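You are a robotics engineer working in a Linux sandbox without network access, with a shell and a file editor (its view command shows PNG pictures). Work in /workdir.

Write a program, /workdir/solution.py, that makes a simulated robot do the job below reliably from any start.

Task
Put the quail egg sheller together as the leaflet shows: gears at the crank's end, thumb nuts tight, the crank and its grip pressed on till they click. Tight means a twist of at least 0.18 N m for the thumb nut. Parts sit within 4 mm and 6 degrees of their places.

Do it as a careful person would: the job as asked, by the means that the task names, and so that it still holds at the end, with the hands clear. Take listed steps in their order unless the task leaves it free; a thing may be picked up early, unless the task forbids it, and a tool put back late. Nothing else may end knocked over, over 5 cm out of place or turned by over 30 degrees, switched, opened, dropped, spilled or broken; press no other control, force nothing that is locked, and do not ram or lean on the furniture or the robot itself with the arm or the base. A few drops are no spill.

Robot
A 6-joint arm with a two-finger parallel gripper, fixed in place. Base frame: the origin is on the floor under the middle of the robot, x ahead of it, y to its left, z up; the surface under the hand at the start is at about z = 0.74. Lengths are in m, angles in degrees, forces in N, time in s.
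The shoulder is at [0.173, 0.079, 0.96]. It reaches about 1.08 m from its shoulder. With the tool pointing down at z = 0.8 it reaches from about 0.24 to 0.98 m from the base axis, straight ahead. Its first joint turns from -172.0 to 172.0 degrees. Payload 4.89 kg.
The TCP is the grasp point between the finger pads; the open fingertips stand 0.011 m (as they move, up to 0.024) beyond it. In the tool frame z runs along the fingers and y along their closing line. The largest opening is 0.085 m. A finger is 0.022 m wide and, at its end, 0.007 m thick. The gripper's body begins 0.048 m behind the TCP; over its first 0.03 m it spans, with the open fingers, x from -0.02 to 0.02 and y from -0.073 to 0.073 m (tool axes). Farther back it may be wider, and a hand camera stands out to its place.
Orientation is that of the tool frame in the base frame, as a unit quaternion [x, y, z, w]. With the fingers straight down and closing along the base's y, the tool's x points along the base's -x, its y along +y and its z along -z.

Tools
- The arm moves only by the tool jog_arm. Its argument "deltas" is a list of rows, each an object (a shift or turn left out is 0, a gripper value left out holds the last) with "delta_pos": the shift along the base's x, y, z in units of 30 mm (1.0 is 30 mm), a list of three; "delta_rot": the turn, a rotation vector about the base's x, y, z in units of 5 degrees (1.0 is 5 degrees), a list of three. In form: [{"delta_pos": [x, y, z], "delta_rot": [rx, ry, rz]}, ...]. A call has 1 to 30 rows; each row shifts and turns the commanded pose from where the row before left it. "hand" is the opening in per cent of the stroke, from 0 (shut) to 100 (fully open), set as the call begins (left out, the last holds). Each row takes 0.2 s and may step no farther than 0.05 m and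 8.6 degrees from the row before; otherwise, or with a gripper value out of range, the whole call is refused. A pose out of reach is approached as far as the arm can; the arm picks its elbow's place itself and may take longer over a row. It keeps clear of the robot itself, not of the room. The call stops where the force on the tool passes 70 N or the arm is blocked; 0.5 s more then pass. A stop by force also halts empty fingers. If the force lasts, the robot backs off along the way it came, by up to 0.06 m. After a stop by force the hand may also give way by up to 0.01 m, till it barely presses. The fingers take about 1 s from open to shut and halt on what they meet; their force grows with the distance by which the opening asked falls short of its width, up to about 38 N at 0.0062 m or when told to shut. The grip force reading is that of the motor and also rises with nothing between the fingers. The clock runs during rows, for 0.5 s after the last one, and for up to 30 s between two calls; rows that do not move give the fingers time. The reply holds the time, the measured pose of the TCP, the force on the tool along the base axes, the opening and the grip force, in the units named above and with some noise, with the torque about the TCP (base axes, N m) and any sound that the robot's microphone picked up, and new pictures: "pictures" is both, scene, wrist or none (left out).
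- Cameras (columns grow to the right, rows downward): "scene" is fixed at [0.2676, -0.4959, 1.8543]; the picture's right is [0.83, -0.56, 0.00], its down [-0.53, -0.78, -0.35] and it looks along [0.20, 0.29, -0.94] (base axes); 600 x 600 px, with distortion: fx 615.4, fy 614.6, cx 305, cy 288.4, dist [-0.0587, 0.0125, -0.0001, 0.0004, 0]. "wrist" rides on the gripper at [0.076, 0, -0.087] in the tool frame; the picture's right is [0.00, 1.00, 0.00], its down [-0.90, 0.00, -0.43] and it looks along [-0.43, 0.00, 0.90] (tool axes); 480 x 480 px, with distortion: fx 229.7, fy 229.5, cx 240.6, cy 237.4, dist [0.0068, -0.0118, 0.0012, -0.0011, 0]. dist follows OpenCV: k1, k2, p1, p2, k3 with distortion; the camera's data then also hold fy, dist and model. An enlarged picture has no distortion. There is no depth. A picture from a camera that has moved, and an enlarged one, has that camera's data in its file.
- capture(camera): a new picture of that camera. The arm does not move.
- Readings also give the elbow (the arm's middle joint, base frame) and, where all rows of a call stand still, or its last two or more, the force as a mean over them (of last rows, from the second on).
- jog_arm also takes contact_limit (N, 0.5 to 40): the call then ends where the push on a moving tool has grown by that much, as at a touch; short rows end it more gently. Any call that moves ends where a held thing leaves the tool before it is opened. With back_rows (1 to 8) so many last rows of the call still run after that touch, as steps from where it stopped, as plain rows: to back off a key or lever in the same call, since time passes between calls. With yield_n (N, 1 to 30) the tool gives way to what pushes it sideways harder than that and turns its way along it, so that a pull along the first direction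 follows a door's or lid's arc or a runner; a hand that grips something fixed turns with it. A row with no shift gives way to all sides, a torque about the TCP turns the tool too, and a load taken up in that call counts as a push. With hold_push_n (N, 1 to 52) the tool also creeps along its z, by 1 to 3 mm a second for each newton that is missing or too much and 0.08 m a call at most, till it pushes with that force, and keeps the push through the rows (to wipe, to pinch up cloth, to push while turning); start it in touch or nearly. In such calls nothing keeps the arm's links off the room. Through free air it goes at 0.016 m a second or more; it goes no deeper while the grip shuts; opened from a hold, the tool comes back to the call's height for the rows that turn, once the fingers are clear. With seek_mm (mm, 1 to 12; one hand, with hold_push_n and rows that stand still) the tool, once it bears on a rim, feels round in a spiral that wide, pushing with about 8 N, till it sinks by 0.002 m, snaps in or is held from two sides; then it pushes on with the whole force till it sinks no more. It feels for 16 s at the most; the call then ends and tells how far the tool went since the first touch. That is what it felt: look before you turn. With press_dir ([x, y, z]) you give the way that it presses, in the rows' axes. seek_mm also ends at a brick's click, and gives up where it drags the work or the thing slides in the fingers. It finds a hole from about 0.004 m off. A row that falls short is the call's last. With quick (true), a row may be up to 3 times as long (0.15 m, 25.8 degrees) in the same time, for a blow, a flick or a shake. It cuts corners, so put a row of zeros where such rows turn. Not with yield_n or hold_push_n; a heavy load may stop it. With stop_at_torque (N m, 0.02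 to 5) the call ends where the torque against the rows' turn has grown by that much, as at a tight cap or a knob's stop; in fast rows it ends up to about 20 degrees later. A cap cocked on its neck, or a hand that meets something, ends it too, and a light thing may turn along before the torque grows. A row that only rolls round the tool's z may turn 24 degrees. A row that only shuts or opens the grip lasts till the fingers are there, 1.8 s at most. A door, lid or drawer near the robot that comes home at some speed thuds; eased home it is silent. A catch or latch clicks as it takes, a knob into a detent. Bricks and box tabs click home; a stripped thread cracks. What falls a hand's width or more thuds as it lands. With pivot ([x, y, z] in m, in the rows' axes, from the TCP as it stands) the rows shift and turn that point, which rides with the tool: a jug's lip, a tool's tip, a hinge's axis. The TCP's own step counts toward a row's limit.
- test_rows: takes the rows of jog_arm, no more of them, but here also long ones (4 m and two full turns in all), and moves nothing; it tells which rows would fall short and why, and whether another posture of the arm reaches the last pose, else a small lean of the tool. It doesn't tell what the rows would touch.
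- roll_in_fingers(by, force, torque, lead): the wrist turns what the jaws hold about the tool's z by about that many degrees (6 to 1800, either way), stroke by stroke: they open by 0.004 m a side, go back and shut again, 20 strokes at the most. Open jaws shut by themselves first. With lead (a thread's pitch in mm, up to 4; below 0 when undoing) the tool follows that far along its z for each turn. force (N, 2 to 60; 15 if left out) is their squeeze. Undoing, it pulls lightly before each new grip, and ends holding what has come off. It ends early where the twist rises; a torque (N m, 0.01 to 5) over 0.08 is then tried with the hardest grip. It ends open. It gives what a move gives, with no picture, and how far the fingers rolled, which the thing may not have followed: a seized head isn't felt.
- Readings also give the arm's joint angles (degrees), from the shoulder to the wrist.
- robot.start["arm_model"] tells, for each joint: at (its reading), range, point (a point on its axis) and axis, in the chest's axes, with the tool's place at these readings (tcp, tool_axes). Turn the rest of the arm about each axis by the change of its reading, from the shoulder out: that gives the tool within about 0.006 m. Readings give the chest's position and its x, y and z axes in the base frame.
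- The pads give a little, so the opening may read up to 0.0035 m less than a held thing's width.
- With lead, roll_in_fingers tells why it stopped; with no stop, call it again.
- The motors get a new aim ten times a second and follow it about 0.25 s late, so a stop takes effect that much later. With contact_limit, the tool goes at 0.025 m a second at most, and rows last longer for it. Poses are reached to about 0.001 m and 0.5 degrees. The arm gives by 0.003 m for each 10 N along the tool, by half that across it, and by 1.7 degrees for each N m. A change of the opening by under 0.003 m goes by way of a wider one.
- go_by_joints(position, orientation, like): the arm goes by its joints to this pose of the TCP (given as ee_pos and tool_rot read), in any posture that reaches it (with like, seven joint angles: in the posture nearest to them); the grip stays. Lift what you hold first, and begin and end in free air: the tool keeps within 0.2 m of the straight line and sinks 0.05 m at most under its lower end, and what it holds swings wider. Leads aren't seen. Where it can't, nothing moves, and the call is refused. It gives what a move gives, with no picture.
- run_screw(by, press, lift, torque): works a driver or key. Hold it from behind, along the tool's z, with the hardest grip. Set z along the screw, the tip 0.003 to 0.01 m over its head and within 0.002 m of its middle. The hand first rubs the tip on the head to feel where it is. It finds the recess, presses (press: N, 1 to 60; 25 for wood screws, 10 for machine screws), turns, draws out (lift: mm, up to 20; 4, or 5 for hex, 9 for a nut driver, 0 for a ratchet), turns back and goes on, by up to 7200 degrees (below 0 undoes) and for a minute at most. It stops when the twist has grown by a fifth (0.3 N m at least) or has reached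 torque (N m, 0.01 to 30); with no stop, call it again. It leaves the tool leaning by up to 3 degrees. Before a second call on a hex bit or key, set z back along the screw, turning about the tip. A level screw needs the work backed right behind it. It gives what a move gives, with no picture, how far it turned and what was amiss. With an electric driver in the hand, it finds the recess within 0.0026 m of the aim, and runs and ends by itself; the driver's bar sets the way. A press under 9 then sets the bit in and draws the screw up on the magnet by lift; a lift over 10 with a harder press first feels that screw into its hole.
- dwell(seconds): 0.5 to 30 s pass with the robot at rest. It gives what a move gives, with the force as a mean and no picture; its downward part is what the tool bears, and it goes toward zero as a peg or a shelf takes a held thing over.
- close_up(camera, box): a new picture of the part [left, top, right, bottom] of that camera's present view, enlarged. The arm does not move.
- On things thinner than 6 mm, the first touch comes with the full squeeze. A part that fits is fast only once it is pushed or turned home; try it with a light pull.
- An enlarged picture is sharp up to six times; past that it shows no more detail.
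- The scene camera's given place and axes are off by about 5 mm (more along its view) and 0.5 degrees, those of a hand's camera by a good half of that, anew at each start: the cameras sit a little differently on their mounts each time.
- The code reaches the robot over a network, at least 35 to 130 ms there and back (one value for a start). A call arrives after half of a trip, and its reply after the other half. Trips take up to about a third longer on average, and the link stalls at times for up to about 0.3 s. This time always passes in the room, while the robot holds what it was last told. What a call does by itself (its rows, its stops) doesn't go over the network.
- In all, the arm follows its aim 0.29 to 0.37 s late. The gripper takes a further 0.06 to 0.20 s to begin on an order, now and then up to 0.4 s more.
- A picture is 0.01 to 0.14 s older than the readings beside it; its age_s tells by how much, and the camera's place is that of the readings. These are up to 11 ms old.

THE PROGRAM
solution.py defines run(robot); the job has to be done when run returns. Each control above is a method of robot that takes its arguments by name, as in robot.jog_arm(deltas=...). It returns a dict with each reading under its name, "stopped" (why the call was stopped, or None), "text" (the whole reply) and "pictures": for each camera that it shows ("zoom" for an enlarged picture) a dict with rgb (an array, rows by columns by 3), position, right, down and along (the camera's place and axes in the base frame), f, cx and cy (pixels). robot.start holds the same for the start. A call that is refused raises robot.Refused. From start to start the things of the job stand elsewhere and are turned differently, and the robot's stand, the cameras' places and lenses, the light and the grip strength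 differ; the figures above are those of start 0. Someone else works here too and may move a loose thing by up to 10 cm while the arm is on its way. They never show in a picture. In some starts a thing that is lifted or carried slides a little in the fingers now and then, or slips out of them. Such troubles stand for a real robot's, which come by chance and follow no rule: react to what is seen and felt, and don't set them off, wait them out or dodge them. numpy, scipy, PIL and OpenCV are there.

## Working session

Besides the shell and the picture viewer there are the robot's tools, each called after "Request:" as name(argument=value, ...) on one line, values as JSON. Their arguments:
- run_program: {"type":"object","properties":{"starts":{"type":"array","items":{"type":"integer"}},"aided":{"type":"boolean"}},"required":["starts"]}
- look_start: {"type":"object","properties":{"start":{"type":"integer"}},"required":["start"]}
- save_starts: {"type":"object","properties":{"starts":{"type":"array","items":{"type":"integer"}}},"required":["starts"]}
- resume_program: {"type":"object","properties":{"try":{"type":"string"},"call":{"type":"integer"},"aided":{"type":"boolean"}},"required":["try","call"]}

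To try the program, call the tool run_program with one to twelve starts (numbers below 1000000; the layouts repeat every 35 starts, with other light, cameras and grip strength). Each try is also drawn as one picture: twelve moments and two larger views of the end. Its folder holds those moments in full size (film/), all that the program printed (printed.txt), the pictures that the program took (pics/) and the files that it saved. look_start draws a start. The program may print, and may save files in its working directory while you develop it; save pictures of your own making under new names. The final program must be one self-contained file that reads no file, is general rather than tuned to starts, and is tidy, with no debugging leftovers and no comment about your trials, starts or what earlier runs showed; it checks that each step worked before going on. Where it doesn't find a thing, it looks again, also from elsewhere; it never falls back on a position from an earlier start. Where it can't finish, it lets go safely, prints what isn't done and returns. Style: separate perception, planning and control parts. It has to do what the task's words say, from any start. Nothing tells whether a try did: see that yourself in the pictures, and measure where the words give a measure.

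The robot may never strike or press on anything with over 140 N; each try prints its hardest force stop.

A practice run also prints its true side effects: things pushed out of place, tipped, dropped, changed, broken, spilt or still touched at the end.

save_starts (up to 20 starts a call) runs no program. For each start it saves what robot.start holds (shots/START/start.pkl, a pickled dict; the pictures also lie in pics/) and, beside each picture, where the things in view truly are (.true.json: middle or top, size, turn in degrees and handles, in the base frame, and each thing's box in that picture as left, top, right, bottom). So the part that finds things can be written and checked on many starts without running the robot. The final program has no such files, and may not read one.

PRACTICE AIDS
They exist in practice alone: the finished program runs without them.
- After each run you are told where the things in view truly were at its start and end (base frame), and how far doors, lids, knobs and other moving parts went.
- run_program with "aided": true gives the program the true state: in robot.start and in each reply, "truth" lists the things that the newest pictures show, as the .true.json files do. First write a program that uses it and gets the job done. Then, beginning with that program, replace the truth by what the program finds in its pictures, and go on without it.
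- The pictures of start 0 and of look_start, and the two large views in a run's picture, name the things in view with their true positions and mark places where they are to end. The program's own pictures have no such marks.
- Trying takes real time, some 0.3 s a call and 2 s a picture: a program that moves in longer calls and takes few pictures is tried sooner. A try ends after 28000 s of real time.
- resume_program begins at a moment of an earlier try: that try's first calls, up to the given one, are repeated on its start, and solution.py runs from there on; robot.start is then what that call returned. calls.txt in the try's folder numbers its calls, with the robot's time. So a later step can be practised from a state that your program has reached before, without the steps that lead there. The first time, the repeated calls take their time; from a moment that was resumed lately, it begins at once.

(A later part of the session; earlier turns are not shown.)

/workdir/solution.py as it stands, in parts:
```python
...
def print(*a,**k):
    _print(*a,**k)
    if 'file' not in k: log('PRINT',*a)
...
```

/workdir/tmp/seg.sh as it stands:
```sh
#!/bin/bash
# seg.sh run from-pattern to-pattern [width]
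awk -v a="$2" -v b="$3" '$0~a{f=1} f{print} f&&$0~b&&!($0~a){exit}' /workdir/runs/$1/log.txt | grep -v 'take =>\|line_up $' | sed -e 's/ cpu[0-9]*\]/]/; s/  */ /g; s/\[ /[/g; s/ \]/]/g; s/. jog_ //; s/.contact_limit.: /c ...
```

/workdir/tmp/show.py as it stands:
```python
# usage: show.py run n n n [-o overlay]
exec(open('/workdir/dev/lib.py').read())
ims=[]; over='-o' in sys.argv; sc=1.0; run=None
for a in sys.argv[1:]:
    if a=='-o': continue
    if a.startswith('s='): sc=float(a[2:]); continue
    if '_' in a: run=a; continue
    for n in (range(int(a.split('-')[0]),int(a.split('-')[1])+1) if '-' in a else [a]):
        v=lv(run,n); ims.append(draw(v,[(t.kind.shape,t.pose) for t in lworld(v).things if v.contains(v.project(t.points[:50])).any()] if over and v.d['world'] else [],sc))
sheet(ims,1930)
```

```bash
cd /workdir && tmp/seg.sh 012_start4 '=== shaft' 'PRINT' 160 | sed -n '/measure_hold/,$p' | grep -v '^\[[0-9]* [0-9]*s\] 1 \|scene'; echo; tmp/seg.sh 012_start6 '=== shaft' 'PRINT' 190 | awk '/lay seat|click seat/{f=1} /lay =>/{f=0;print} f||/check|measure|line_up/' | grep -v '^\[[0-9]* [0-9]*s\] 1 \|scene'
```

```text
[434 1048s] measure_hold => shaft q0.84 change [-0.3 -0.3 0.1] r[-0.2 0.1 0.] true-est [-0.2 1. 0.7] tilt 0 yaw -90.0
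[435 1054s] 17 [-4.3 490.2 125.1] -> [595.9 -31.5 1017.9] F [-0.3 0.5 -1.2] T [0.07,-0.03,0.03] gap 14.1 
[437 1055s] 4 [0.8 98.3 -0.7] -> [596.6 66.1 1014.8] F [0.3 -0.2 -0.7] T [-0.02,-0.01,0.0] gap 14.1 
[438 1055s] track_sheller => moved 0.2 q0.71 frame q0.63 c[563.6 -111.1 799.6] yaw 89.4 up[0. -0. 57.3] true-est [0.4 0.1 -2.6] tilt 0 yaw 89.0
[439 1057s] 3 [-0.6 -49.2 -33.4] -> [595.7 16.9 981.5] F [-0.7 0.5 -1.2] T [0.01,-0.05,0.03] gap 14.1 
[441 1057s] measure_hold => shaft q0.80 change [-0.5 -0.2 0.2] r[0.1 0.1 -0.] true-est [-1.6 0.8 1.5] tilt 0 yaw -42.0
[441 1057s] line_up => True seat change [-0.1 -0.1 0.] r[-0. -0. -0.]
[441 1057s] lay seat tool [595.6 17.1 869.3]
[442 1059s] 7 [-0.1 0.2 -23.4] {cl6} -> [596.1 15.6 960.6] F [-0.3 0.5 -1.7] T [-0.01,0.03,0.03] gap 14.1 
[444 1063s] 10 [-0.4 -0. -9.6] {cl4} -> [596.1 16.3 948.3] F [-0.4 0.6 -0.9] T [0.03,0.0,0.01] gap 14.1 
[445 1065s] 4 [-0.5 0.8 -10.5] {cl6} -> [595.2 17.4 937.5] F [1.2 -0.6 -0.2] T [0.0,-0.01,-0.02] gap 14.1 
[446 1067s] 10 [0.4 -0.3 -9.2] {cl4} -> [596.1 17.9 928.8] F [-0.1 0.2 -0.4] T [0.0,-0.01,0.0] gap 14.1 
[447 1070s] 12 [-0.5 -0.8 -40.5] {cl6} -> [595.5 15.9 888.] F [0.3 0.6 -1.] T [0.01,0.02,0.01] gap 14.1 
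[449 1074s] 10 [0.2 -0. -9.6] {cl4} -> [596. 17.5 880.2] F [1.8 -0.3 -0.2] T [-0.07,-0.05,-0.04] gap 14.1 row 10: TOUCH
[450 1076s] 3 [-1.4 -0.4 8.1] {cl6} -> [594.3 18.3 888.4] F [0. -0.1 -1.6] T [-0.01,-0.04,-0.03] gap 14.1 
[453 1080s] 10 [0.3 -0.2 -9.2] {cl4} -> [595.6 17.2 880.6] F [1.5 0.1 0.3] T [-0.04,-0.03,0.02] gap 14.1 
[454 1081s] 3 [-1. -0.1 -7.3] {cl4} -> [595.9 17. 880.2] F [1.5 -0.4 0.9] T [-0.02,-0.06,0.04] gap 14.1 row 2: TOUCH
[455 1082s] 3 [-1.3 0.1 -6.9] {cl4} -> [595.7 17. 880.3] F [1.6 -0.8 0.9] T [-0.03,-0.03,-0.01] gap 14.1 row 3: TOUCH
[456 1084s] 3 [-1.1 0.1 -7.] {cl4} -> [595.9 17. 880.2] F [0.4 -1. 0.7] T [-0.04,-0.02,0.03] gap 14.1 row 3: TOUCH
[457 1085s] 3 [-1.3 0.1 -6.9] {cl4} -> [596.1 17. 879.8] F [1.7 -1.2 -0.2] T [-0.05,-0.08,0.01] gap 14.1 row 3: TOUCH
[457 1085s] PRINT shaft: it does not go down

[475 1072s] measure_hold => shaft q0.84 change [0.2 0.5 -0.1] r[0.8 0.2 0.] true-est [-1.5 -0.8 0.2] tilt 1 yaw -90.0
[482 1079s] measure_hold => shaft q0.80 change [-0.5 0.1 0.] r[-0.1 0.1 0.] true-est [-1.4 -1. 0.7] tilt 0 yaw -63.0
[482 1079s] line_up => True seat change [-0. 0.1 -0.] r[0. 0. 0.]
[482 1079s] lay seat tool [729.8 -258.5 869.3]
[483 1082s] 7 [-0.5 -0.3 -22.7] {cl6} -> [730.1 -257.8 959.2] F [-0.3 0.3 0.1] T [-0.02,0.05,0.03] gap 14.4 
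[485 1086s] 10 [0.5 0.2 -9.3] {cl4} -> [730. -259.1 949.5] F [0.3 0.2 -1.3] T [0.0,-0.04,-0.03] gap 14.4 
[486 1087s] 4 [-0.2 0.6 -11.7] {cl6} -> [730. -257.8 937.6] F [0. 0.6 -0.1] T [0.01,-0.03,0.0] gap 14.4 
[489 1092s] 10 [0.4 0. -9.7] {cl4} -> [729.8 -258.4 928.2] F [0.1 -0.6 -0.9] T [0.0,-0.01,0.0] gap 14.4 
[490 1095s] 12 [-0. -0.1 -39.9] {cl6} -> [730. -258.2 888.8] F [0.3 -0.4 -0.7] T [0.04,-0.02,-0.01] gap 14.4 
[491 1098s] 11 [-0.2 -0.3 -10.] {cl4} -> [729.7 -258.6 879.5] F [1.3 -0.1 2.3] T [0.0,-0.08,0.01] gap 14.4 
[492 1099s] 3 [0.1 0.1 -6.2] {cl4} -> [730.2 -258.5 872.7] F [2.9 -1.5 0.1] T [-0.06,-0.09,0.01] gap 14.4 
[493 1101s] 6 [-0.4 0. -4.1] {cl4} -> [730.1 -258.6 869.9] F [1.4 -1.1 -0.8] T [-0.01,0.0,0.02] gap 14.4 row 5: TOUCH
[493 1101s] lay => off [0.3 -0.1 0.6]
[501 1112s] check => shaft q0.86 off [0.8 0.3 0.5] r[-0. -0.1 0.] true-est [-0.6 -0.8 -0.3] tilt 0 yaw -65.0
[514 1133s] measure_hold => hopper q0.87 change [-0.1 1. -0.5] r[0.2 -0. 0.] true-est [-0.8 -0.4 0.1] tilt 0 yaw -146.0
[520 1141s] measure_hold => hopper q0.84 change [0.1 -0.2 -0.2] r[0. 0.3 0.] true-est [-0.2 -0.8 0.3] tilt 1 yaw -126.0
[520 1141s] line_up => True seat change [0.1 -0.1 0.2] r[0. -0. -0.]
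[520 1141s] lay seat tool [650.1 -224.9 875.5]
[521 1144s] 7 [0.9 -0.8 -24.] {cl6} -> [649.5 -224.5 885.3] F [-1. -0.5 0.3] T [-0.01,0.0,-0.01] gap 52.6 
[523 1148s] 10 [-0.2 0.5 -9.3] {cl4} -> [650.1 -225.3 876.2] F [-0.1 0.3 -0.2] T [-0.02,-0.01,0.01] gap 52.6 
[523 1148s] lay => off [0. -0.4 0.7]
[531 1158s] check => hopper q0.93 off [0.5 -0.2 0.] r[-0.1 -0.1 0.] true-est [-0.7 -0.8 0.] tilt 0 yaw -125.0
[545 1181s] measure_hold => crank q0.82 change [-0.6 0.7 -0.5] r[-0.3 0.6 0.8] true-est [-1.1 0.4 0.] tilt 1 yaw -91.0
[551 1190s] measure_hold => crank q0.80 change [-0.2 -0.1 0.2] r[-0.2 -0.1 -0.1] true-est [-0.8 -0.9 -0.7] tilt 1 yaw -5.0
[551 1190s] line_up => True seat change [0. 0.1 0.1] r[0.1 0.1 0.]
[551 1190s] click seat tool [730.2 -257.9 889.2]
[552 1193s] 7 [-0.1 2.2 -24.3] {cl6} -> [729.8 -256.9 902.9] F [0.2 -0.2 0.3] T [0.03,-0.03,0.01] gap 20.7 
[556 1198s] 8 [0.4 0.2 -7.6] {cl4} -> [730.3 -258. 896.2] F [-0.2 -0.2 0.2] T [0.0,0.01,-0.01] gap 20.7 
[557 1202s] 17 [-0.1 0.1 -13.] {cl12} -> [729.5 -258.1 889.4] F [-0.4 1.1 0.2] T [0.0,-0.01,0.0] gap 20.7 row 17: TOUCH
[558 1205s] 8 [0.7 0.2 -6.2] {cl20} -> [730.7 -258.5 889.2] F [-0.5 0.7 13.] T [0.13,0.12,0.0] gap 20.7 
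[559 1207s] 8 [-0.5 0.6 -6.] {cl30} -> [730.8 -257.8 889.3] F [-0.2 0.7 24.4] T [0.07,0.04,-0.02] gap 20.7 
[559 1207s] PRINT crank: it did not click
```

```bash
cd /workdir && cat > dev/x0.py <<'EOF'
import numpy as np
np.set_printoptions(precision=1,suppress=True)
L=open('log.txt','w',buffering=1)
class R:
    def __init__(s,r): s.r=r; s.last=r.start; s.seen=set(); print('start keys',list(r.start),file=L)
    def rep(s,n,k,r):
        s.last=r
        std={'clock','ee_pos','tool_rot','contact_force','torque','finger_gap','gripper_force','joint angles','elbow','chest position','chest axes','mean force'}
        print(n,k,f"t{r['clock']:.0f}",np.array(r['ee_pos'])*1000,'F',r.get('mean force',r['contact_force']),'T',r['torque'],f"gap {r['finger_gap']*1000:.1f} j7 {r['joint angles'][-1]}",'|'.join(l for l in r['text'].split('\n') if l.split(':')[0] not in std),{a:b for a,b in r.items() if a not in std|{'text','pictures','truth'} and b},file=L); return r
    def mv(s,d,n=1,rot=(0,0,0),**k): return s.rep('mv',(np.round(d,1).tolist(),n,rot,k),s.r.jog_arm(deltas=[{'delta_pos':(np.array(d)/30/n).tolist(),'delta_rot':(np.array(rot)/5/n).tolist()}]*n,**k))
    def to(s,p,n=1,**k): return s.mv(np.array(p)-s.p,n,**k)
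    def roll(s,**k): return s.rep('roll',k,s.r.roll_in_fingers(**k))
    def truth(s,*names):
        r=s.r.capture(camera='wrist'); print('   truth',[(t['name'],t['centre'],t['yaw'],t['tilt']) for t in r.get('truth',[]) if any(n in t['name'] for n in names)],file=L)
    @property
    def p(s): return np.array(s.last['ee_pos'])*1000
EOF
cat dev/x0.py - > solution.py <<'EOF'
def run(robot):
    r=R(robot); r.truth('crank','frame','shaft')
    for f in (25,30,35,42,50):
        r.mv((0,0,0),8,hold_push_n=f)
        if 'click' in r.last['text']: break
    r.truth('crank','frame','shaft')
    r.mv((0,0,0),6,hold_push_n=1)
    r.mv((0,0,4),4,contact_limit=6); r.truth('crank','shaft'); r.mv((0,0,-4),4,contact_limit=6)
    r.mv((0,0,0),1,hand=40); r.mv((0,0,60),3); r.truth('crank','frame','shaft')
    # grip
    r.to((522,-547,950),8); r.to((522,-547,800),5); r.to((522,-547,782),8); r.truth('grip'); r.mv((0,0,0),1,hand=0); z=r.p[2]
    r.to((522,-547,970),6); r.to((766.3,-261.4,970),10); zs=z-750+871
    r.to((766.3,-261.4,zs+22),10); r.to((766.3,-261.4,zs+19),3); r.truth('crank','frame')
    r.to((766.3,-261.4,zs-3),22,contact_limit=4); r.truth('crank','frame')
    for f in (6,10,15,20,25,30,35,42):
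        r.mv((0,0,0),8,hold_push_n=f); r.truth('crank','frame')
        if 'click' in r.last['text']: break
    r.mv((0,0,0),6,hold_push_n=1)
    r.mv((0,0,4),4,contact_limit=6); r.truth('crank','shaft'); r.mv((0,0,-4),4,contact_limit=6)
    r.mv((0,0,0),1,hand=40); r.mv((0,0,60),3); r.truth('crank','frame','shaft')
EOF
```

```text
(no output)
```

Request:
resume_program(try="012_start6", call=559, aided=true)

```text
start 6: the program ran to its end; ended at 1276 s after 49 calls; force stops 0; side effects: none; picture: runs/013_start6/film.png
truly, at the start (base frame, m): sheller frame middle [0.606, -0.215, 0.797], turned -6.0 degrees; rubber roller middle [0.529, 0.112, 0.771], turned -88.0 degrees; rubber roller middle [0.579, 0.114, 0.771], turned -88.0 degrees; feed spiral middle [0.633, 0.116, 0.771], turned -88.0 degrees; shell pan middle [0.696, 0.117, 0.759], turned -88.0 degrees; side pane middle [0.749, 0.118, 0.79], turned -88.0 degrees; side pane middle [0.781, 0.119, 0.79], turned -88.0 degrees; red sheller cover middle [0.735, -0.525, 0.762], turned -90.0 degrees; white hopper middle [0.501, -0.359, 0.761], turned -146.0 degrees; hopper stopper middle [0.634, -0.451, 0.763], turned -162.0 degrees; blue egg catcher middle [0.552, -0.705, 0.759], turned -49.0 degrees; worm shaft middle [0.65, -0.623, 0.81], turned -90.0 degrees; thumb nut middle [0.597, -0.381, 0.748], turned -128.0 degrees; thumb nut middle [0.503, -0.477, 0.758], turned 1.0 degrees; crank middle [0.568, -0.542, 0.762], turned -90.0 degrees; red crank grip middle [0.522, -0.547, 0.763], turned -90.0 degrees
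truly, at the end (base frame, m): sheller frame middle [0.606, -0.214, 0.797], turned -6.0 degrees; rubber roller middle [0.633, -0.205, 0.788], turned -6.0 degrees; rubber roller middle [0.63, -0.228, 0.788], turned -6.0 degrees; shell pan middle [0.629, -0.217, 0.763], turned 174.0 degrees; side pane middle [0.633, -0.174, 0.794], turned 174.0 degrees; red sheller cover middle [0.638, -0.218, 0.847], turned -6.0 degrees; white hopper middle [0.65, -0.225, 0.854], turned -125.0 degrees; hopper stopper middle [0.634, -0.451, 0.763], turned -162.0 degrees; blue egg catcher middle [0.496, -0.204, 0.773], turned -10.0 degrees; worm shaft middle [0.731, -0.258, 0.814], turned -66.0 degrees; thumb nut middle [0.534, -0.248, 0.848], turned -76.0 degrees; thumb nut middle [0.722, -0.185, 0.848], turned -8.0 degrees; crank middle [0.749, -0.26, 0.874], turned -6.0 degrees; red crank grip middle [0.768, -0.262, 0.884], turned -79.0 degrees; sheller leaflet middle [0.947, -0.165, 0.873], turned -95.0 degrees; crank board middle [0.65, -0.525, 0.756], turned -90.0 degrees
```

```bash
cd /workdir; d=$(ls -dt runs/*/ | head -1); echo $d; cut -c1-330 $d/log.txt
```

```text
runs/013_start6/
start keys ['stopped', 'text', 'clock', 'ee_pos', 'tool_rot', 'contact_force', 'torque', 'finger_gap', 'gripper_force', 'joint angles', 'elbow', "joints allow a turn about the tool's z of", 'chest position', 'chest axes', 'truth', 'pictures', 'arm_model']
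   truth [('sheller frame', [0.606, -0.214, 0.797], -5.0, 0), ('worm shaft', [0.731, -0.258, 0.814], -65.0, 0), ('crank', [0.748, -0.26, 0.875], -5.0, 0), ('red crank grip', [0.522, -0.547, 0.763], -90.0, 0)]
mv ([0, 0, 0], 8, (0, 0, 0), {'hold_push_n': 25}) t1210 [ 731.  -257.8  889. ] F [-0.38, 0.42, 25.0] T [0.07, 0.03, 0.01] gap 20.6 j7 -26.9 joints allow a turn about the tool's z of: [200.0, -140.0] {"joints allow a turn about the tool's z of": [200.0, -140.0]}
mv ([0, 0, 0], 8, (0, 0, 0), {'hold_push_n': 30}) t1212 [ 731.3 -258.   887.9] F [-1.57, 0.63, 28.41] T [0.02, 0.02, -0.01] gap 20.6 j7 -27.0 joints allow a turn about the tool's z of: [200.0, -140.0] {"joints allow a turn about the tool's z of": [200.0, -140.0]}
mv ([0, 0, 0], 8, (0, 0, 0), {'hold_push_n': 35}) t1214 [ 731.7 -258.4  881.7] F [-1.28, 1.04, 30.85] T [0.05, -0.03, 0.02] gap 20.6 j7 -26.9 joints allow a turn about the tool's z of: [200.0, -140.0] {"joints allow a turn about the tool's z of": [200.0, -140.0]}
mv ([0, 0, 0], 8, (0, 0, 0), {'hold_push_n': 42}) t1217 [ 731.9 -258.2  866.7] F [0.02, 1.06, 32.45] T [0.05, 0.05, 0.02] gap 20.3 j7 -26.9 joints allow a turn about the tool's z of: [200.0, -140.0] {"joints allow a turn about the tool's z of": [200.0, -140.0]}
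mv ([0, 0, 0], 8, (0, 0, 0), {'hold_push_n': 50}) t1219 [ 732.  -258.5  864.3] F [-1.97, 2.12, 46.36] T [0.32, 0.17, 0.02] gap 20.3 j7 -27.1 joints allow a turn about the tool's z of: [200.0, -140.0] {"joints allow a turn about the tool's z of": [200.0, -140.0]}
   truth [('sheller frame', [0.606, -0.214, 0.797], -5.0, 0), ('worm shaft', [0.731, -0.259, 0.814], -65.0, 1), ('crank', [0.748, -0.26, 0.874], -5.0, 1), ('red crank grip', [0.522, -0.547, 0.763], -90.0, 0)]
mv ([0, 0, 0], 6, (0, 0, 0), {'hold_push_n': 1}) t1221 [ 730.6 -258.1  864.3] F [3.33, -0.98, 11.1] T [-0.03, -0.29, -0.03] gap 20.3 j7 -27.0 joints allow a turn about the tool's z of: [200.0, -140.0] {"joints allow a turn about the tool's z of": [200.0, -140.0]}
mv ([0, 0, 4], 4, (0, 0, 0), {'contact_limit': 6}) t1222 [ 731.2 -257.7  866.8] F [3.2, -1.8, -3.1] T [-0.05, -0.19, 0.01] gap 20.3 j7 -26.9 joints allow a turn about the tool's z of: [200.0, -140.0] {"joints allow a turn about the tool's z of": [200.0, -140.0]}
   truth [('worm shaft', [0.73, -0.258, 0.817], -65.0, 1), ('crank', [0.748, -0.259, 0.877], -5.0, 1), ('red crank grip', [0.522, -0.547, 0.763], -90.0, 0)]
mv ([0, 0, -4], 4, (0, 0, 0), {'contact_limit': 6}) t1224 [ 730.9 -257.8  864.4] F [2.3, 0.0, 1.9] T [-0.03, -0.2, -0.02] gap 20.3 j7 -26.9 joints allow a turn about the tool's z of: [200.0, -140.0] {"joints allow a turn about the tool's z of": [200.0, -140.0]}
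mv ([0, 0, 0], 1, (0, 0, 0), {'hand': 40}) t1226 [ 729.5 -257.5  863.4] F [0.35, -0.19, 0.28] T [-0.01, -0.01, -0.02] gap 34.5 j7 -26.8 joints allow a turn about the tool's z of: [200.0, -140.0] {"joints allow a turn about the tool's z of": [200.0, -140.0]}
mv ([0, 0, 60], 3, (0, 0, 0), {}) t1227 [ 728.9 -257.1  923.6] F [-0.8, 0.7, -0.4] T [-0.03, -0.02, -0.01] gap 34.5 j7 -26.8 joints allow a turn about the tool's z of: [200.0, -140.0] {"joints allow a turn about the tool's z of": [200.0, -140.0]}
   truth [('sheller frame', [0.606, -0.214, 0.797], -5.0, 0), ('worm shaft', [0.731, -0.258, 0.814], -65.0, 1), ('crank', [0.749, -0.26, 0.874], -5.0, 1), ('red crank grip', [0.522, -0.547, 0.763], -90.0, 0)]
mv ([-206.9, -289.9, 26.4], 8, (0, 0, 0), {}) t1230 [ 521.1 -547.8  948.1] F [-0.3, 0.8, 0.1] T [0.05, 0.01, 0.03] gap 34.5 j7 -55.9 joints allow a turn about the tool's z of: [230.0, -120.0] {"joints allow a turn about the tool's z of": [230.0, -120.0]}
mv ([0.9, 0.8, -148.1], 5, (0, 0, 0), {}) t1233 [ 523.5 -546.2  801.2] F [0.6, 0.3, 0.6] T [0.0, -0.01, 0.0] gap 34.5 j7 -55.7 joints allow a turn about the tool's z of: [230.0, -120.0] {"joints allow a turn about the tool's z of": [230.0, -120.0]}
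mv ([-1.5, -0.8, -19.2], 8, (0, 0, 0), {}) t1235 [ 522.2 -546.4  782.2] F [0.0, -0.4, 0.1] T [0.01, 0.0, 0.0] gap 34.5 j7 -55.8 joints allow a turn about the tool's z of: [230.0, -120.0] {"joints allow a turn about the tool's z of": [230.0, -120.0]}
   truth [('red crank grip', [0.522, -0.547, 0.763], -90.0, 0)]
mv ([0, 0, 0], 1, (0, 0, 0), {'hand': 0}) t1237 [ 522.1 -546.4  782.1] F [-0.09, 0.33, -0.15] T [0.0, 0.02, 0.0] gap 18.2 j7 -55.8 joints allow a turn about the tool's z of: [230.0, -120.0] {"joints allow a turn about the tool's z of": [230.0, -120.0]}
mv ([-0.1, -0.6, 187.9], 6, (0, 0, 0), {}) t1238 [ 521.4 -547.1  970.9] F [-0.3, 0.1, -0.2] T [-0.02, -0.03, -0.01] gap 18.2 j7 -55.8 joints allow a turn about the tool's z of: [230.0, -120.0] {"joints allow a turn about the tool's z of": [230.0, -120.0]}
mv ([244.9, 285.7, -0.9], 10, (0, 0, 0), {}) t1241 [ 766.7 -261.4  969. ] F [0.2, 0.7, -0.4] T [0.02, 0.02, 0.0] gap 18.2 j7 -25.7 joints allow a turn about the tool's z of: [200.0, -150.0] {"joints allow a turn about the tool's z of": [200.0, -150.0]}
mv ([-0.4, 0.0, -43.9], 10, (0, 0, 0), {}) t1244 [ 767.1 -261.5  925.3] F [0.1, 0.4, 0.0] T [0.02, 0.03, 0.0] gap 17.3 j7 -25.7 joints allow a turn about the tool's z of: [200.0, -150.0] {"joints allow a turn about the tool's z of": [200.0, -150.0]}
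mv ([-0.8, 0.1, -3.2], 3, (0, 0, 0), {}) t1245 [ 765.8 -261.3  921.9] F [0.4, -0.1, 0.2] T [-0.03, 0.02, -0.02] gap 17.3 j7 -25.7 joints allow a turn about the tool's z of: [200.0, -150.0] {"joints allow a turn about the tool's z of": [200.0, -150.0]}
   truth [('sheller frame', [0.606, -0.214, 0.797], -5.0, 0), ('crank', [0.749, -0.26, 0.874], -5.0, 1), ('red crank grip', [0.766, -0.262, 0.903], -86.0, 0)]
mv ([0.5, -0.1, -21.8], 22, (0, 0, 0), {'contact_limit': 4}) t1248 [ 766.2 -261.3  917.8] F [0.3, 0.4, -0.1] T [0.01, 0.0, 0.0] gap 17.3 j7 -25.7 joints allow a turn about the tool's z of: [200.0, -150.0]|stopped in row 8: the force on the tool changed by as much as was asked; the commanded pose now lies on the row's line, as fa
   truth [('sheller frame', [0.606, -0.214, 0.797], -5.0, 0), ('crank', [0.748, -0.26, 0.875], -5.0, 1), ('red crank grip', [0.766, -0.262, 0.899], -86.0, 0)]
mv ([0, 0, 0], 8, (0, 0, 0), {'hold_push_n': 6}) t1250 [ 766.5 -260.9  912.4] F [1.22, -0.14, 4.0] T [0.0, 0.01, 0.03] gap 17.3 j7 -25.7 joints allow a turn about the tool's z of: [200.0, -150.0] {"joints allow a turn about the tool's z of": [200.0, -150.0]}
   truth [('sheller frame', [0.606, -0.214, 0.797], -5.0, 0), ('crank', [0.747, -0.26, 0.875], -5.0, 0), ('red crank grip', [0.766, -0.261, 0.894], -86.0, 0)]
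mv ([0, 0, 0], 8, (0, 0, 0), {'hold_push_n': 10}) t1253 [ 766.8 -261.6  903.4] F [1.33, 0.14, 6.5] T [0.06, 0.03, -0.02] gap 17.3 j7 -25.7 joints allow a turn about the tool's z of: [200.0, -150.0]|heard: snap {"joints allow a turn about the tool's z of": [200.0, -150.0], 'heard': 'snap'}
   truth [('sheller frame', [0.606, -0.214, 0.797], -5.0, 0), ('crank', [0.747, -0.26, 0.875], -5.0, 1), ('red crank grip', [0.767, -0.262, 0.885], -86.0, 0)]
mv ([0, 0, 0], 8, (0, 0, 0), {'hold_push_n': 15}) t1255 [ 768.1 -261.7  902.6] F [3.02, 0.27, 13.98] T [0.1, 0.06, -0.03] gap 17.3 j7 -25.7 joints allow a turn about the tool's z of: [200.0, -150.0] {"joints allow a turn about the tool's z of": [200.0, -150.0]}
   truth [('sheller frame', [0.606, -0.214, 0.797], -6.0, 0), ('crank', [0.749, -0.26, 0.874], -5.0, 1), ('red crank grip', [0.768, -0.262, 0.884], -85.0, 1)]
mv ([0, 0, 0], 8, (0, 0, 0), {'hold_push_n': 20}) t1258 [ 768.2 -261.4  902.4] F [3.69, 0.16, 19.05] T [0.08, 0.04, -0.04] gap 17.3 j7 -25.7 joints allow a turn about the tool's z of: [200.0, -150.0] {"joints allow a turn about the tool's z of": [200.0, -150.0]}
   truth [('sheller frame', [0.606, -0.214, 0.797], -6.0, 0), ('crank', [0.749, -0.26, 0.874], -5.0, 1), ('red crank grip', [0.768, -0.262, 0.884], -85.0, 1)]
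mv ([0, 0, 0], 8, (0, 0, 0), {'hold_push_n': 25}) t1260 [ 768.4 -261.6  902. ] F [2.66, 0.59, 24.24] T [0.11, -0.02, 0.0] gap 17.3 j7 -25.7 joints allow a turn about the tool's z of: [200.0, -150.0] {"joints allow a turn about the tool's z of": [200.0, -150.0]}
   truth [('sheller frame', [0.606, -0.214, 0.797], -6.0, 0), ('crank', [0.749, -0.26, 0.874], -5.0, 2), ('red crank grip', [0.769, -0.262, 0.884], -85.0, 1)]
mv ([0, 0, 0], 8, (0, 0, 0), {'hold_push_n': 30}) t1262 [ 768.  -261.6  898.6] F [1.98, 1.01, 27.27] T [0.09, -0.01, -0.01] gap 17.3 j7 -25.7 joints allow a turn about the tool's z of: [200.0, -150.0] {"joints allow a turn about the tool's z of": [200.0, -150.0]}
   truth [('sheller frame', [0.606, -0.214, 0.797], -6.0, 0), ('crank', [0.749, -0.26, 0.874], -5.0, 2), ('red crank grip', [0.769, -0.262, 0.884], -81.0, 2)]
mv ([0, 0, 0], 8, (0, 0, 0), {'hold_push_n': 35}) t1265 [ 768.1 -261.8  894.8] F [0.86, 0.93, 32.5] T [0.19, 0.04, -0.04] gap 17.3 j7 -25.7 joints allow a turn about the tool's z of: [200.0, -150.0] {"joints allow a turn about the tool's z of": [200.0, -150.0]}
   truth [('sheller frame', [0.606, -0.214, 0.797], -6.0, 0), ('crank', [0.749, -0.26, 0.874], -5.0, 2), ('red crank grip', [0.769, -0.262, 0.884], -79.0, 2)]
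mv ([0, 0, 0], 8, (0, 0, 0), {'hold_push_n': 42}) t1267 [ 768.5 -262.4  885.5] F [-0.45, 1.47, 36.53] T [0.18, 0.13, -0.02] gap 17.2 j7 -25.7 joints allow a turn about the tool's z of: [200.0, -150.0] {"joints allow a turn about the tool's z of": [200.0, -150.0]}
   truth [('sheller frame', [0.606, -0.214, 0.797], -6.0, 0), ('crank', [0.749, -0.26, 0.874], -6.0, 2), ('red crank grip', [0.769, -0.262, 0.884], -79.0, 2)]
mv ([0, 0, 0], 6, (0, 0, 0), {'hold_push_n': 1}) t1270 [ 767.7 -261.8  886.6] F [2.53, -0.08, 8.45] T [-0.04, -0.35, 0.0] gap 17.2 j7 -25.8 joints allow a turn about the tool's z of: [200.0, -150.0] {"joints allow a turn about the tool's z of": [200.0, -150.0]}
mv ([0, 0, 4], 4, (0, 0, 0), {'contact_limit': 6}) t1271 [ 766.7 -261.8  888. ] F [2.1, 0.1, -2.0] T [-0.02, -0.36, -0.05] gap 17.2 j7 -25.8 joints allow a turn about the tool's z of: [200.0, -150.0] {"joints allow a turn about the tool's z of": [200.0, -150.0]}
   truth [('worm shaft', [0.73, -0.258, 0.815], -66.0, 1), ('crank', [0.747, -0.26, 0.876], -6.0, 1), ('red crank grip', [0.767, -0.262, 0.886], -79.0, 1)]
mv ([0, 0, -4], 4, (0, 0, 0), {'contact_limit': 6}) t1273 [ 767.3 -262.1  886.4] F [2.1, 0.6, 1.4] T [0.02, -0.29, 0.0] gap 17.2 j7 -25.8 joints allow a turn about the tool's z of: [200.0, -150.0] {"joints allow a turn about the tool's z of": [200.0, -150.0]}
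mv ([0, 0, 0], 1, (0, 0, 0), {'hand': 40}) t1274 [ 766.2 -261.6  885.3] F [0.62, 0.04, 0.33] T [0.01, -0.01, 0.0] gap 34.2 j7 -25.7 joints allow a turn about the tool's z of: [200.0, -150.0] {"joints allow a turn about the tool's z of": [200.0, -150.0]}
mv ([0, 0, 60], 3, (0, 0, 0), {}) t1276 [ 765.9 -261.6  945.9] F [-0.4, 0.1, -0.7] T [-0.02, 0.01, -0.01] gap 34.2 j7 -25.7 joints allow a turn about the tool's z of: [200.0, -150.0] {"joints allow a turn about the tool's z of": [200.0, -150.0]}
   truth [('sheller frame', [0.606, -0.214, 0.797], -6.0, 0), ('worm shaft', [0.731, -0.258, 0.814], -66.0, 1), ('crank', [0.749, -0.26, 0.874], -6.0, 1), ('red crank grip', [0.768, -0.262, 0.884], -79.0, 1)]
```

```bash
cd /workdir && tmp/seg.sh 012_start6 '=== pan' 'check =>' 150 | awk '/lay seat|click seat/{f=1} /lay =>|PRINT/{f=0;print} f||/check|measure|line_up|to_seat|study/' | grep -v '^\[[0-9]* [0-9]*s\] 1 \|scene' | head -40; echo;  tmp/seg.sh 012_start24 '=== second pane' 'keep still' 150 | awk '/lay seat|click seat/{f=1} /lay =>|PRINT/{f=0;print} f||/check|measure|line_up|to_seat|study|track/' | grep -v '^\[[0-9]* [0-9]*s\] 1 \|scene' | sed -n '1,16p;34,44p'; grep -h 'check' runs/012_start13/log.txt
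```

```text
[60 124s] study => True pan q0.70 c[695.7 118. 758.6] yaw 91.7 up[0. 0. 57.3] true-est [0.3 -1. 0.4] tilt 0 yaw -88.0
[60 124s] to_seat => width 2 gcost 3.2 [667.7 117.2 783.] lean[0. 0. 0.] yaw 92 open 12 cost 2.5 -> [631.5 -188.2 786.7] lean[-0. -0. 0.] yaw -6 open 
[69 139s] measure_hold => pan q0.75 change [0.3 0.3 0.3] r[-0.6 -0. -0.] true-est [-0.2 -0.7 0.9] tilt 0 yaw -88.0
[76 149s] measure_hold => pan q0.60 change [-0. 0.8 0.1] r[-0.2 0. 0.1] true-est [-0.3 -0. -7.5] tilt 3 yaw 174.0
[76 149s] line_up => True seat change [-0. -0.1 -0.] r[-0. -0. -0.]
[76 149s] lay seat tool [631.4 -189.1 786.5]
[77 151s] 7 [-0.8 -1.2 -24.4] {cl6} -> [632.4 -189.5 870.2] F [-0.7 0.7 -0.2] T [0.04,0.01,-0.01] gap 2.7 
[81 157s] 11 [-0.2 0. -10.1] {cl4} -> [631.6 -189. 860.8] F [0.4 -0.6 -0.7] T [0.02,0.01,0.01] gap 2.7 
[82 162s] 20 [-0.2 -0.1 -67.3] {cl6} -> [631.8 -189.3 793.] F [0.9 -0.4 0.6] T [-0.01,-0.08,0.02] gap 2.7 
[83 163s] 7 [-0.4 0.2 -6.] {cl4} -> [631.3 -189.1 793.] F [0.3 -0.2 0.2] T [0.02,-0.08,-0.02] gap 2.7 row 4: TOUCH
[86 166s] 7 [0.5 0.2 -6.4] {cl4} -> [630.1 -189.1 792.9] F [-1.4 0. 0.2] T [0.07,0.06,0.03] gap 2.7 row 3: TOUCH
[88 168s] 7 [0.3 0.4 -6.6] {cl4} -> [632.8 -189. 793.1] F [-0.5 0.2 0.4] T [0.0,-0.05,0.0] gap 2.7 row 3: TOUCH
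[91 171s] 7 [-0. 0. -6.5] {cl4} -> [631.5 -190.1 793.] F [-0.2 -0.5 -0.2] T [0.05,0.03,0.0] gap 2.7 row 4: TOUCH
[93 174s] 7 [0.1 0.5 -6.7] {cl4} -> [631.6 -188.6 793.1] F [-0.2 -0.6 0.6] T [0.04,0.09,-0.01] gap 2.7 row 2: TOUCH
[95 176s] 7 [-0.5 -0.3 -6.5] {cl4} -> [630.5 -190. 793.] F [0.4 -0.4 0.4] T [0.02,-0.03,0.02] gap 2.7 row 4: TOUCH
[99 180s] 7 [0.1 0.5 -6.5] {cl4} -> [633. -188. 793.1] F [-0.2 -0.5 -0.2] T [0.02,-0.02,0.01] gap 2.7 row 4: TOUCH
[102 184s] 7 [-0.4 -0. -6.2] {cl4} -> [633.1 -190.5 793.] F [0.5 0.7 0.] T [0.05,-0.02,0.02] gap 2.7 row 4: TOUCH
[103 185s] 2 [-2.9 3. 0.5] {cl6} -> [630. -188.2 793.8] F [2.1 -0.5 -1.] T [0.01,-0.06,0.03] gap 2.7 
[106 188s] 7 [0.2 0.3 -6.7] {cl4} -> [630. -188.1 792.9] F [-0.4 -0.2 0.4] T [-0.02,0.1,0.02] gap 2.7 row 3: TOUCH
[106 188s] PRINT pan: it does not go in
[114 198s] study => True pan q0.65 c[627.1 -214.4 761.3] yaw 174.3 up[0.7 1.4 57.3] true-est [-1.1 -1.6 1.7] tilt 0 yaw 174.0
[114 198s] to_seat => width 58 gcost 1.2 [627.4 -214. 780.8] lean[-1.3 0.8 0.] yaw -6 open 76 cost 1.4 -> [628.6 -216.2 781.8] lean[-0. 0. 0.] yaw -6 
[122 211s] measure_hold => pan q0.65 change [0.2 1.2 0.] r[-0.2 0. -0.] true-est [-0.2 -1.1 1.5] tilt 1 yaw 174.0
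[129 219s] measure_hold => pan q0.62 change [0.1 -0.2 0.] r[0. -0. -0.2] true-est [-0.4 -1.6 1.5] tilt 2 yaw 174.0
[129 219s] line_up => True seat change [-0. 0.1 0.] r[-0. -0. -0.]
[129 219s] lay seat tool [629.1 -217. 782.4]
[130 222s] 7 [-0.5 -0.5 -23.4] {cl6} -> [628.9 -217.7 866.] F [0.2 0.2 -1.7] T [0.0,0.0,0.0] gap 58.2 
[133 226s] 10 [0.2 -0.6 -9.5] {cl4} -> [628.9 -217.7 857.8] F [-0.5 0.1 -0.6] T [-0.02,0.0,-0.03] gap 58.2 
[134 231s] 20 [0.2 0.7 -68.4] {cl6} -> [628.7 -218.6 788.7] F [-0.6 -0.1 -1.2] T [0.0,-0.01,-0.02] gap 58.2 
[138 236s] 8 [0.1 0. -7.2] {cl4} -> [629.3 -217.1 782.9] F [0.1 -0.4 -0.5] T [-0.01,-0.02,0.02] gap 58.2 
[138 236s] lay => off [0.2 -0.1 0.5]
[146 247s] check => pan q0.69 off [0.5 0.1 -0.6] r[1.7 -0.1 -0.1] true-est [-0.2 -0.8 1.2] tilt 0 yaw 174.0

[286 465s] study => True pane q0.76 c[684.9 219.7 789.7] yaw 90.1 up[-0. -0. 57.3] true-est [0.1 0.3 0.3] tilt 0 yaw -90.0
[286 465s] to_seat => width 3 gcost 0.0 [684.8 219.7 840.8] lean[-0. -0. 0.] yaw 90 open 21 cost 1.3 -> [488.5 3.1 844.4] lean[-0. -0. 0.] yaw 3 open 
[300 484s] measure_hold => pane q0.76 change [-0. 0.1 0.] r[-0. -0. -0.] true-est [-0.1 0.1 0.] tilt 0 yaw -90.0
[304 490s] track_sheller => moved 0.7 q0.60 frame q0.60 c[512.8 -39.4 799.5] yaw -177.2 up[-0. 0. 57.3] true-est [0.2 0.4 -2.5] tilt 0 yaw -177.0
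[307 492s] measure_hold => pane q0.84 change [-1.7 -0.1 -0.] r[-0. -0. -0.] true-est [-1.1 -0.1 0.4] tilt 0 yaw -177.0
[307 492s] line_up => True seat change [0.2 -0.1 -0.] r[0. 0. -0.]
[307 492s] lay seat tool [486.4 2.8 843.3]
[308 494s] 8 [-3.4 -0.5 -24.5] {cl6} -> [485.5 1.6 926.7] F [0.2 0.4 -1.] T [0.0,0.01,-0.02] gap 2.6 
[311 499s] 9 [-0.6 -0.2 -9.] {cl4} -> [486.3 2.1 918.6] F [2.8 -0.3 1.2] T [0.02,-0.19,0.01] gap 2.6 
[312 502s] 24 [0.1 0.7 -71.3] {cl4} -> [486.7 2. 882.6] F [1.4 0.7 -0.4] T [0.02,-0.04,-0.01] gap 2.6 row 14: TOUCH
[313 504s] 12 [-0.3 0.8 -35.3] {cl4} -> [486.8 2.9 878.4] F [3.5 0.6 -1.7] T [0.02,-0.17,0.04] gap 2.6 row 4: TOUCH
[314 506s] 11 [-0.4 -0.1 -31.1] {cl4} -> [486.7 2.6 866.6] F [1.7 2.9 -1.] T [0.1,-0.15,-0.06] gap 2.6 row 7: TOUCH
[315 507s] 7 [-0.3 0.2 -19.3] {cl4} -> [486.9 2.8 859.2] F [4.7 2.4 -2.6] T [0.1,-0.21,-0.03] gap 2.6 row 6: TOUCH
[315 507s] PRINT second pane: it does not go down
[323 518s] study => True pane q0.68 c[489.8 2.8 794.2] yaw 2.7 up[0.3 -0. 57.3] true-est [-1.8 0.2 -0.2] tilt 0 yaw -177.0
[323 518s] to_seat => width 3 gcost 0.0 [489.6 2.8 845.3] lean[-0. -0.3 0.] yaw 3 open 21 cost 1.1 -> [488.6 2.8 844.4] lean[-0. -0. 0.] yaw 3 open 15
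[381 602s] line_up => False seat change [0. 0. 0.] r[-0. -0. 0.]
[385 606s] track_sheller => moved 0.3 q0.63 frame q0.60 c[512.4 -39.2 799.5] yaw -177.1 up[-0. 0. 57.3] true-est [0.6 0.2 -2.5] tilt 0 yaw -177.0
[388 608s] measure_hold => cover q0.74 change [0.1 0.1 -0.] r[0.1 -0. -0.] true-est [0.7 0.8 0.7] tilt 0 yaw -177.0
[388 608s] line_up => False seat change [0. 0. 0.] r[0. -0. -0.]
[392 612s] track_sheller => moved 0.3 q0.66 frame q0.60 c[512.6 -39.2 799.5] yaw -177.2 up[-0. 0. 57.3] true-est [0.4 0.2 -2.5] tilt 0 yaw -177.0
[395 613s] measure_hold => cover q0.74 change [0.1 0.3 -0.3] r[0. 0. 0.1] true-est [0.6 0.6 0.7] tilt 0 yaw -177.0
[395 613s] line_up => False seat change [0. 0. 0.] r[-0. -0. 0.]
[395 613s] PRINT cover: the sheller does not keep still
[60 121s cpu50] check => catcher q0.84 off [ 0.1 -0.9  0.5] r[-0.1  0.1  0. ] true-est [-0.7 -0.4 -0.1] tilt 0 yaw 139.0
[98 176s cpu54] check FAILED pan q0.60 off [0.1 0.3 1.4] r[ 5.6  0.  -0.1] true-est [-0.5 -0.1 -0.6] tilt 0 yaw -91.0
[144 240s cpu57] check FAILED pan q0.63 off [ 0.2 -1.6  0. ] r[-5.7 -0.3  0.1] true-est [ 0.7 -2.   0.7] tilt 0 yaw -91.0
  File "solution.py", line 1812, in check
```

```bash
cd /workdir && a=""; for r in 012_start4 012_start12 012_start24 012_start26; do a="$a $r $(grep 'scene view' runs/$r/log.txt | head -9 | awk '{print $6}' | tr '\n' ' ')"; done; python tmp/show.py s=0.44 $a
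```

```text
(no output)
```

View /workdir/tmp/m.png

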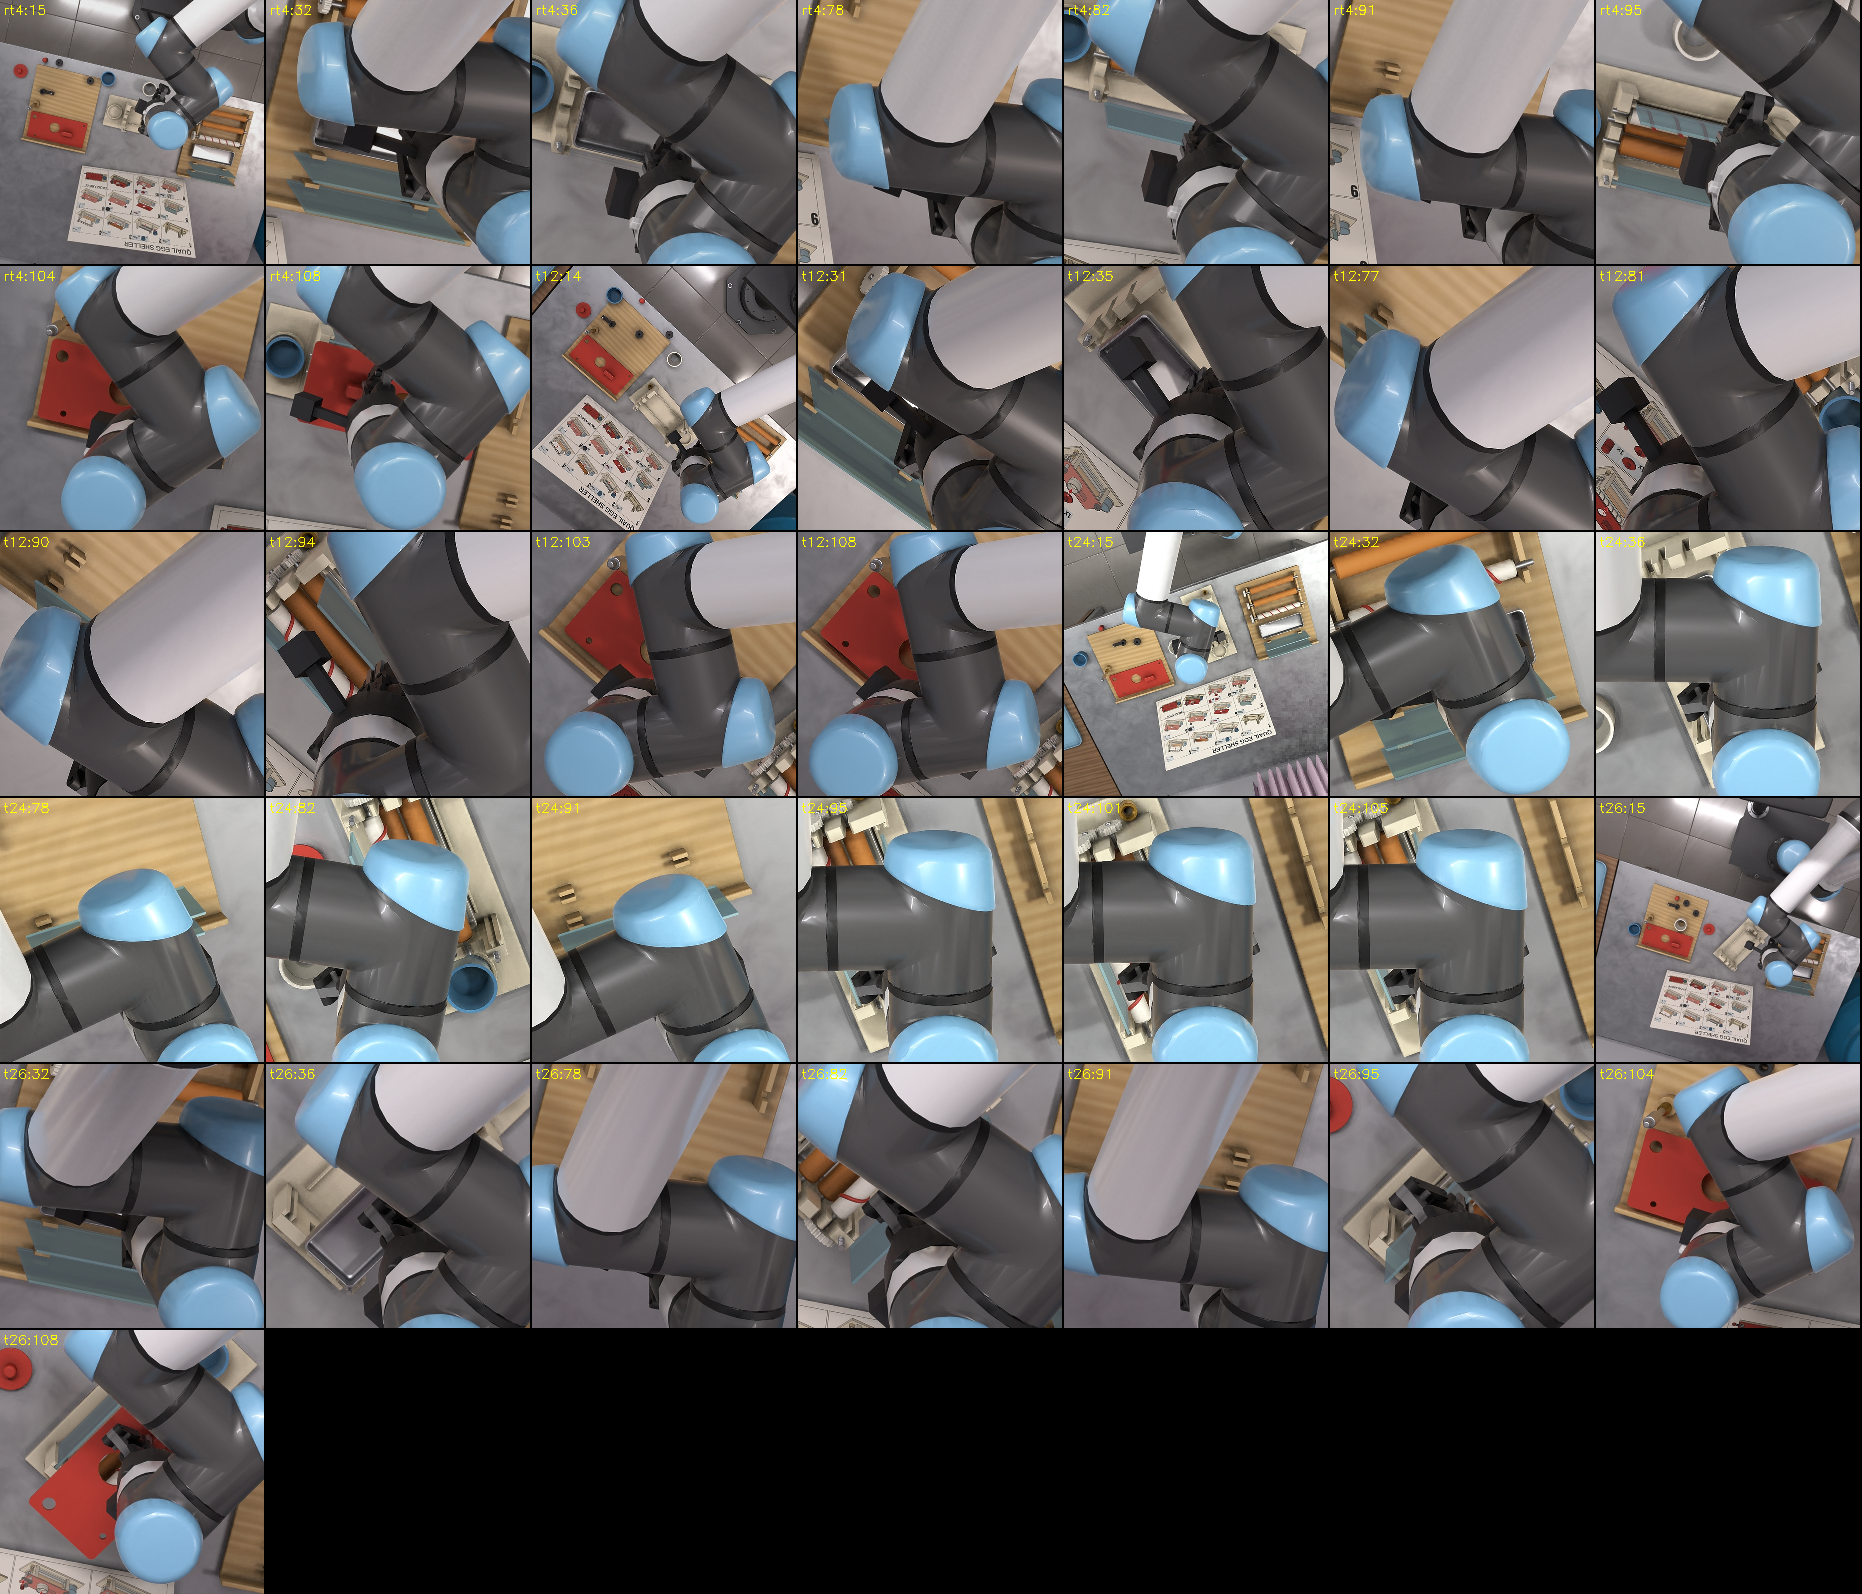

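```bash
cd /workdir && python tmp/show.py 012_start4 77 81 012_start24 90 94 012_start6 31 35 012_start13 $(grep -B12 -m1 'check FAILED' runs/012_start13/log.txt | grep 'take =>' | awk '{print $7}' | tail -2)
```

```text
(no output)
```

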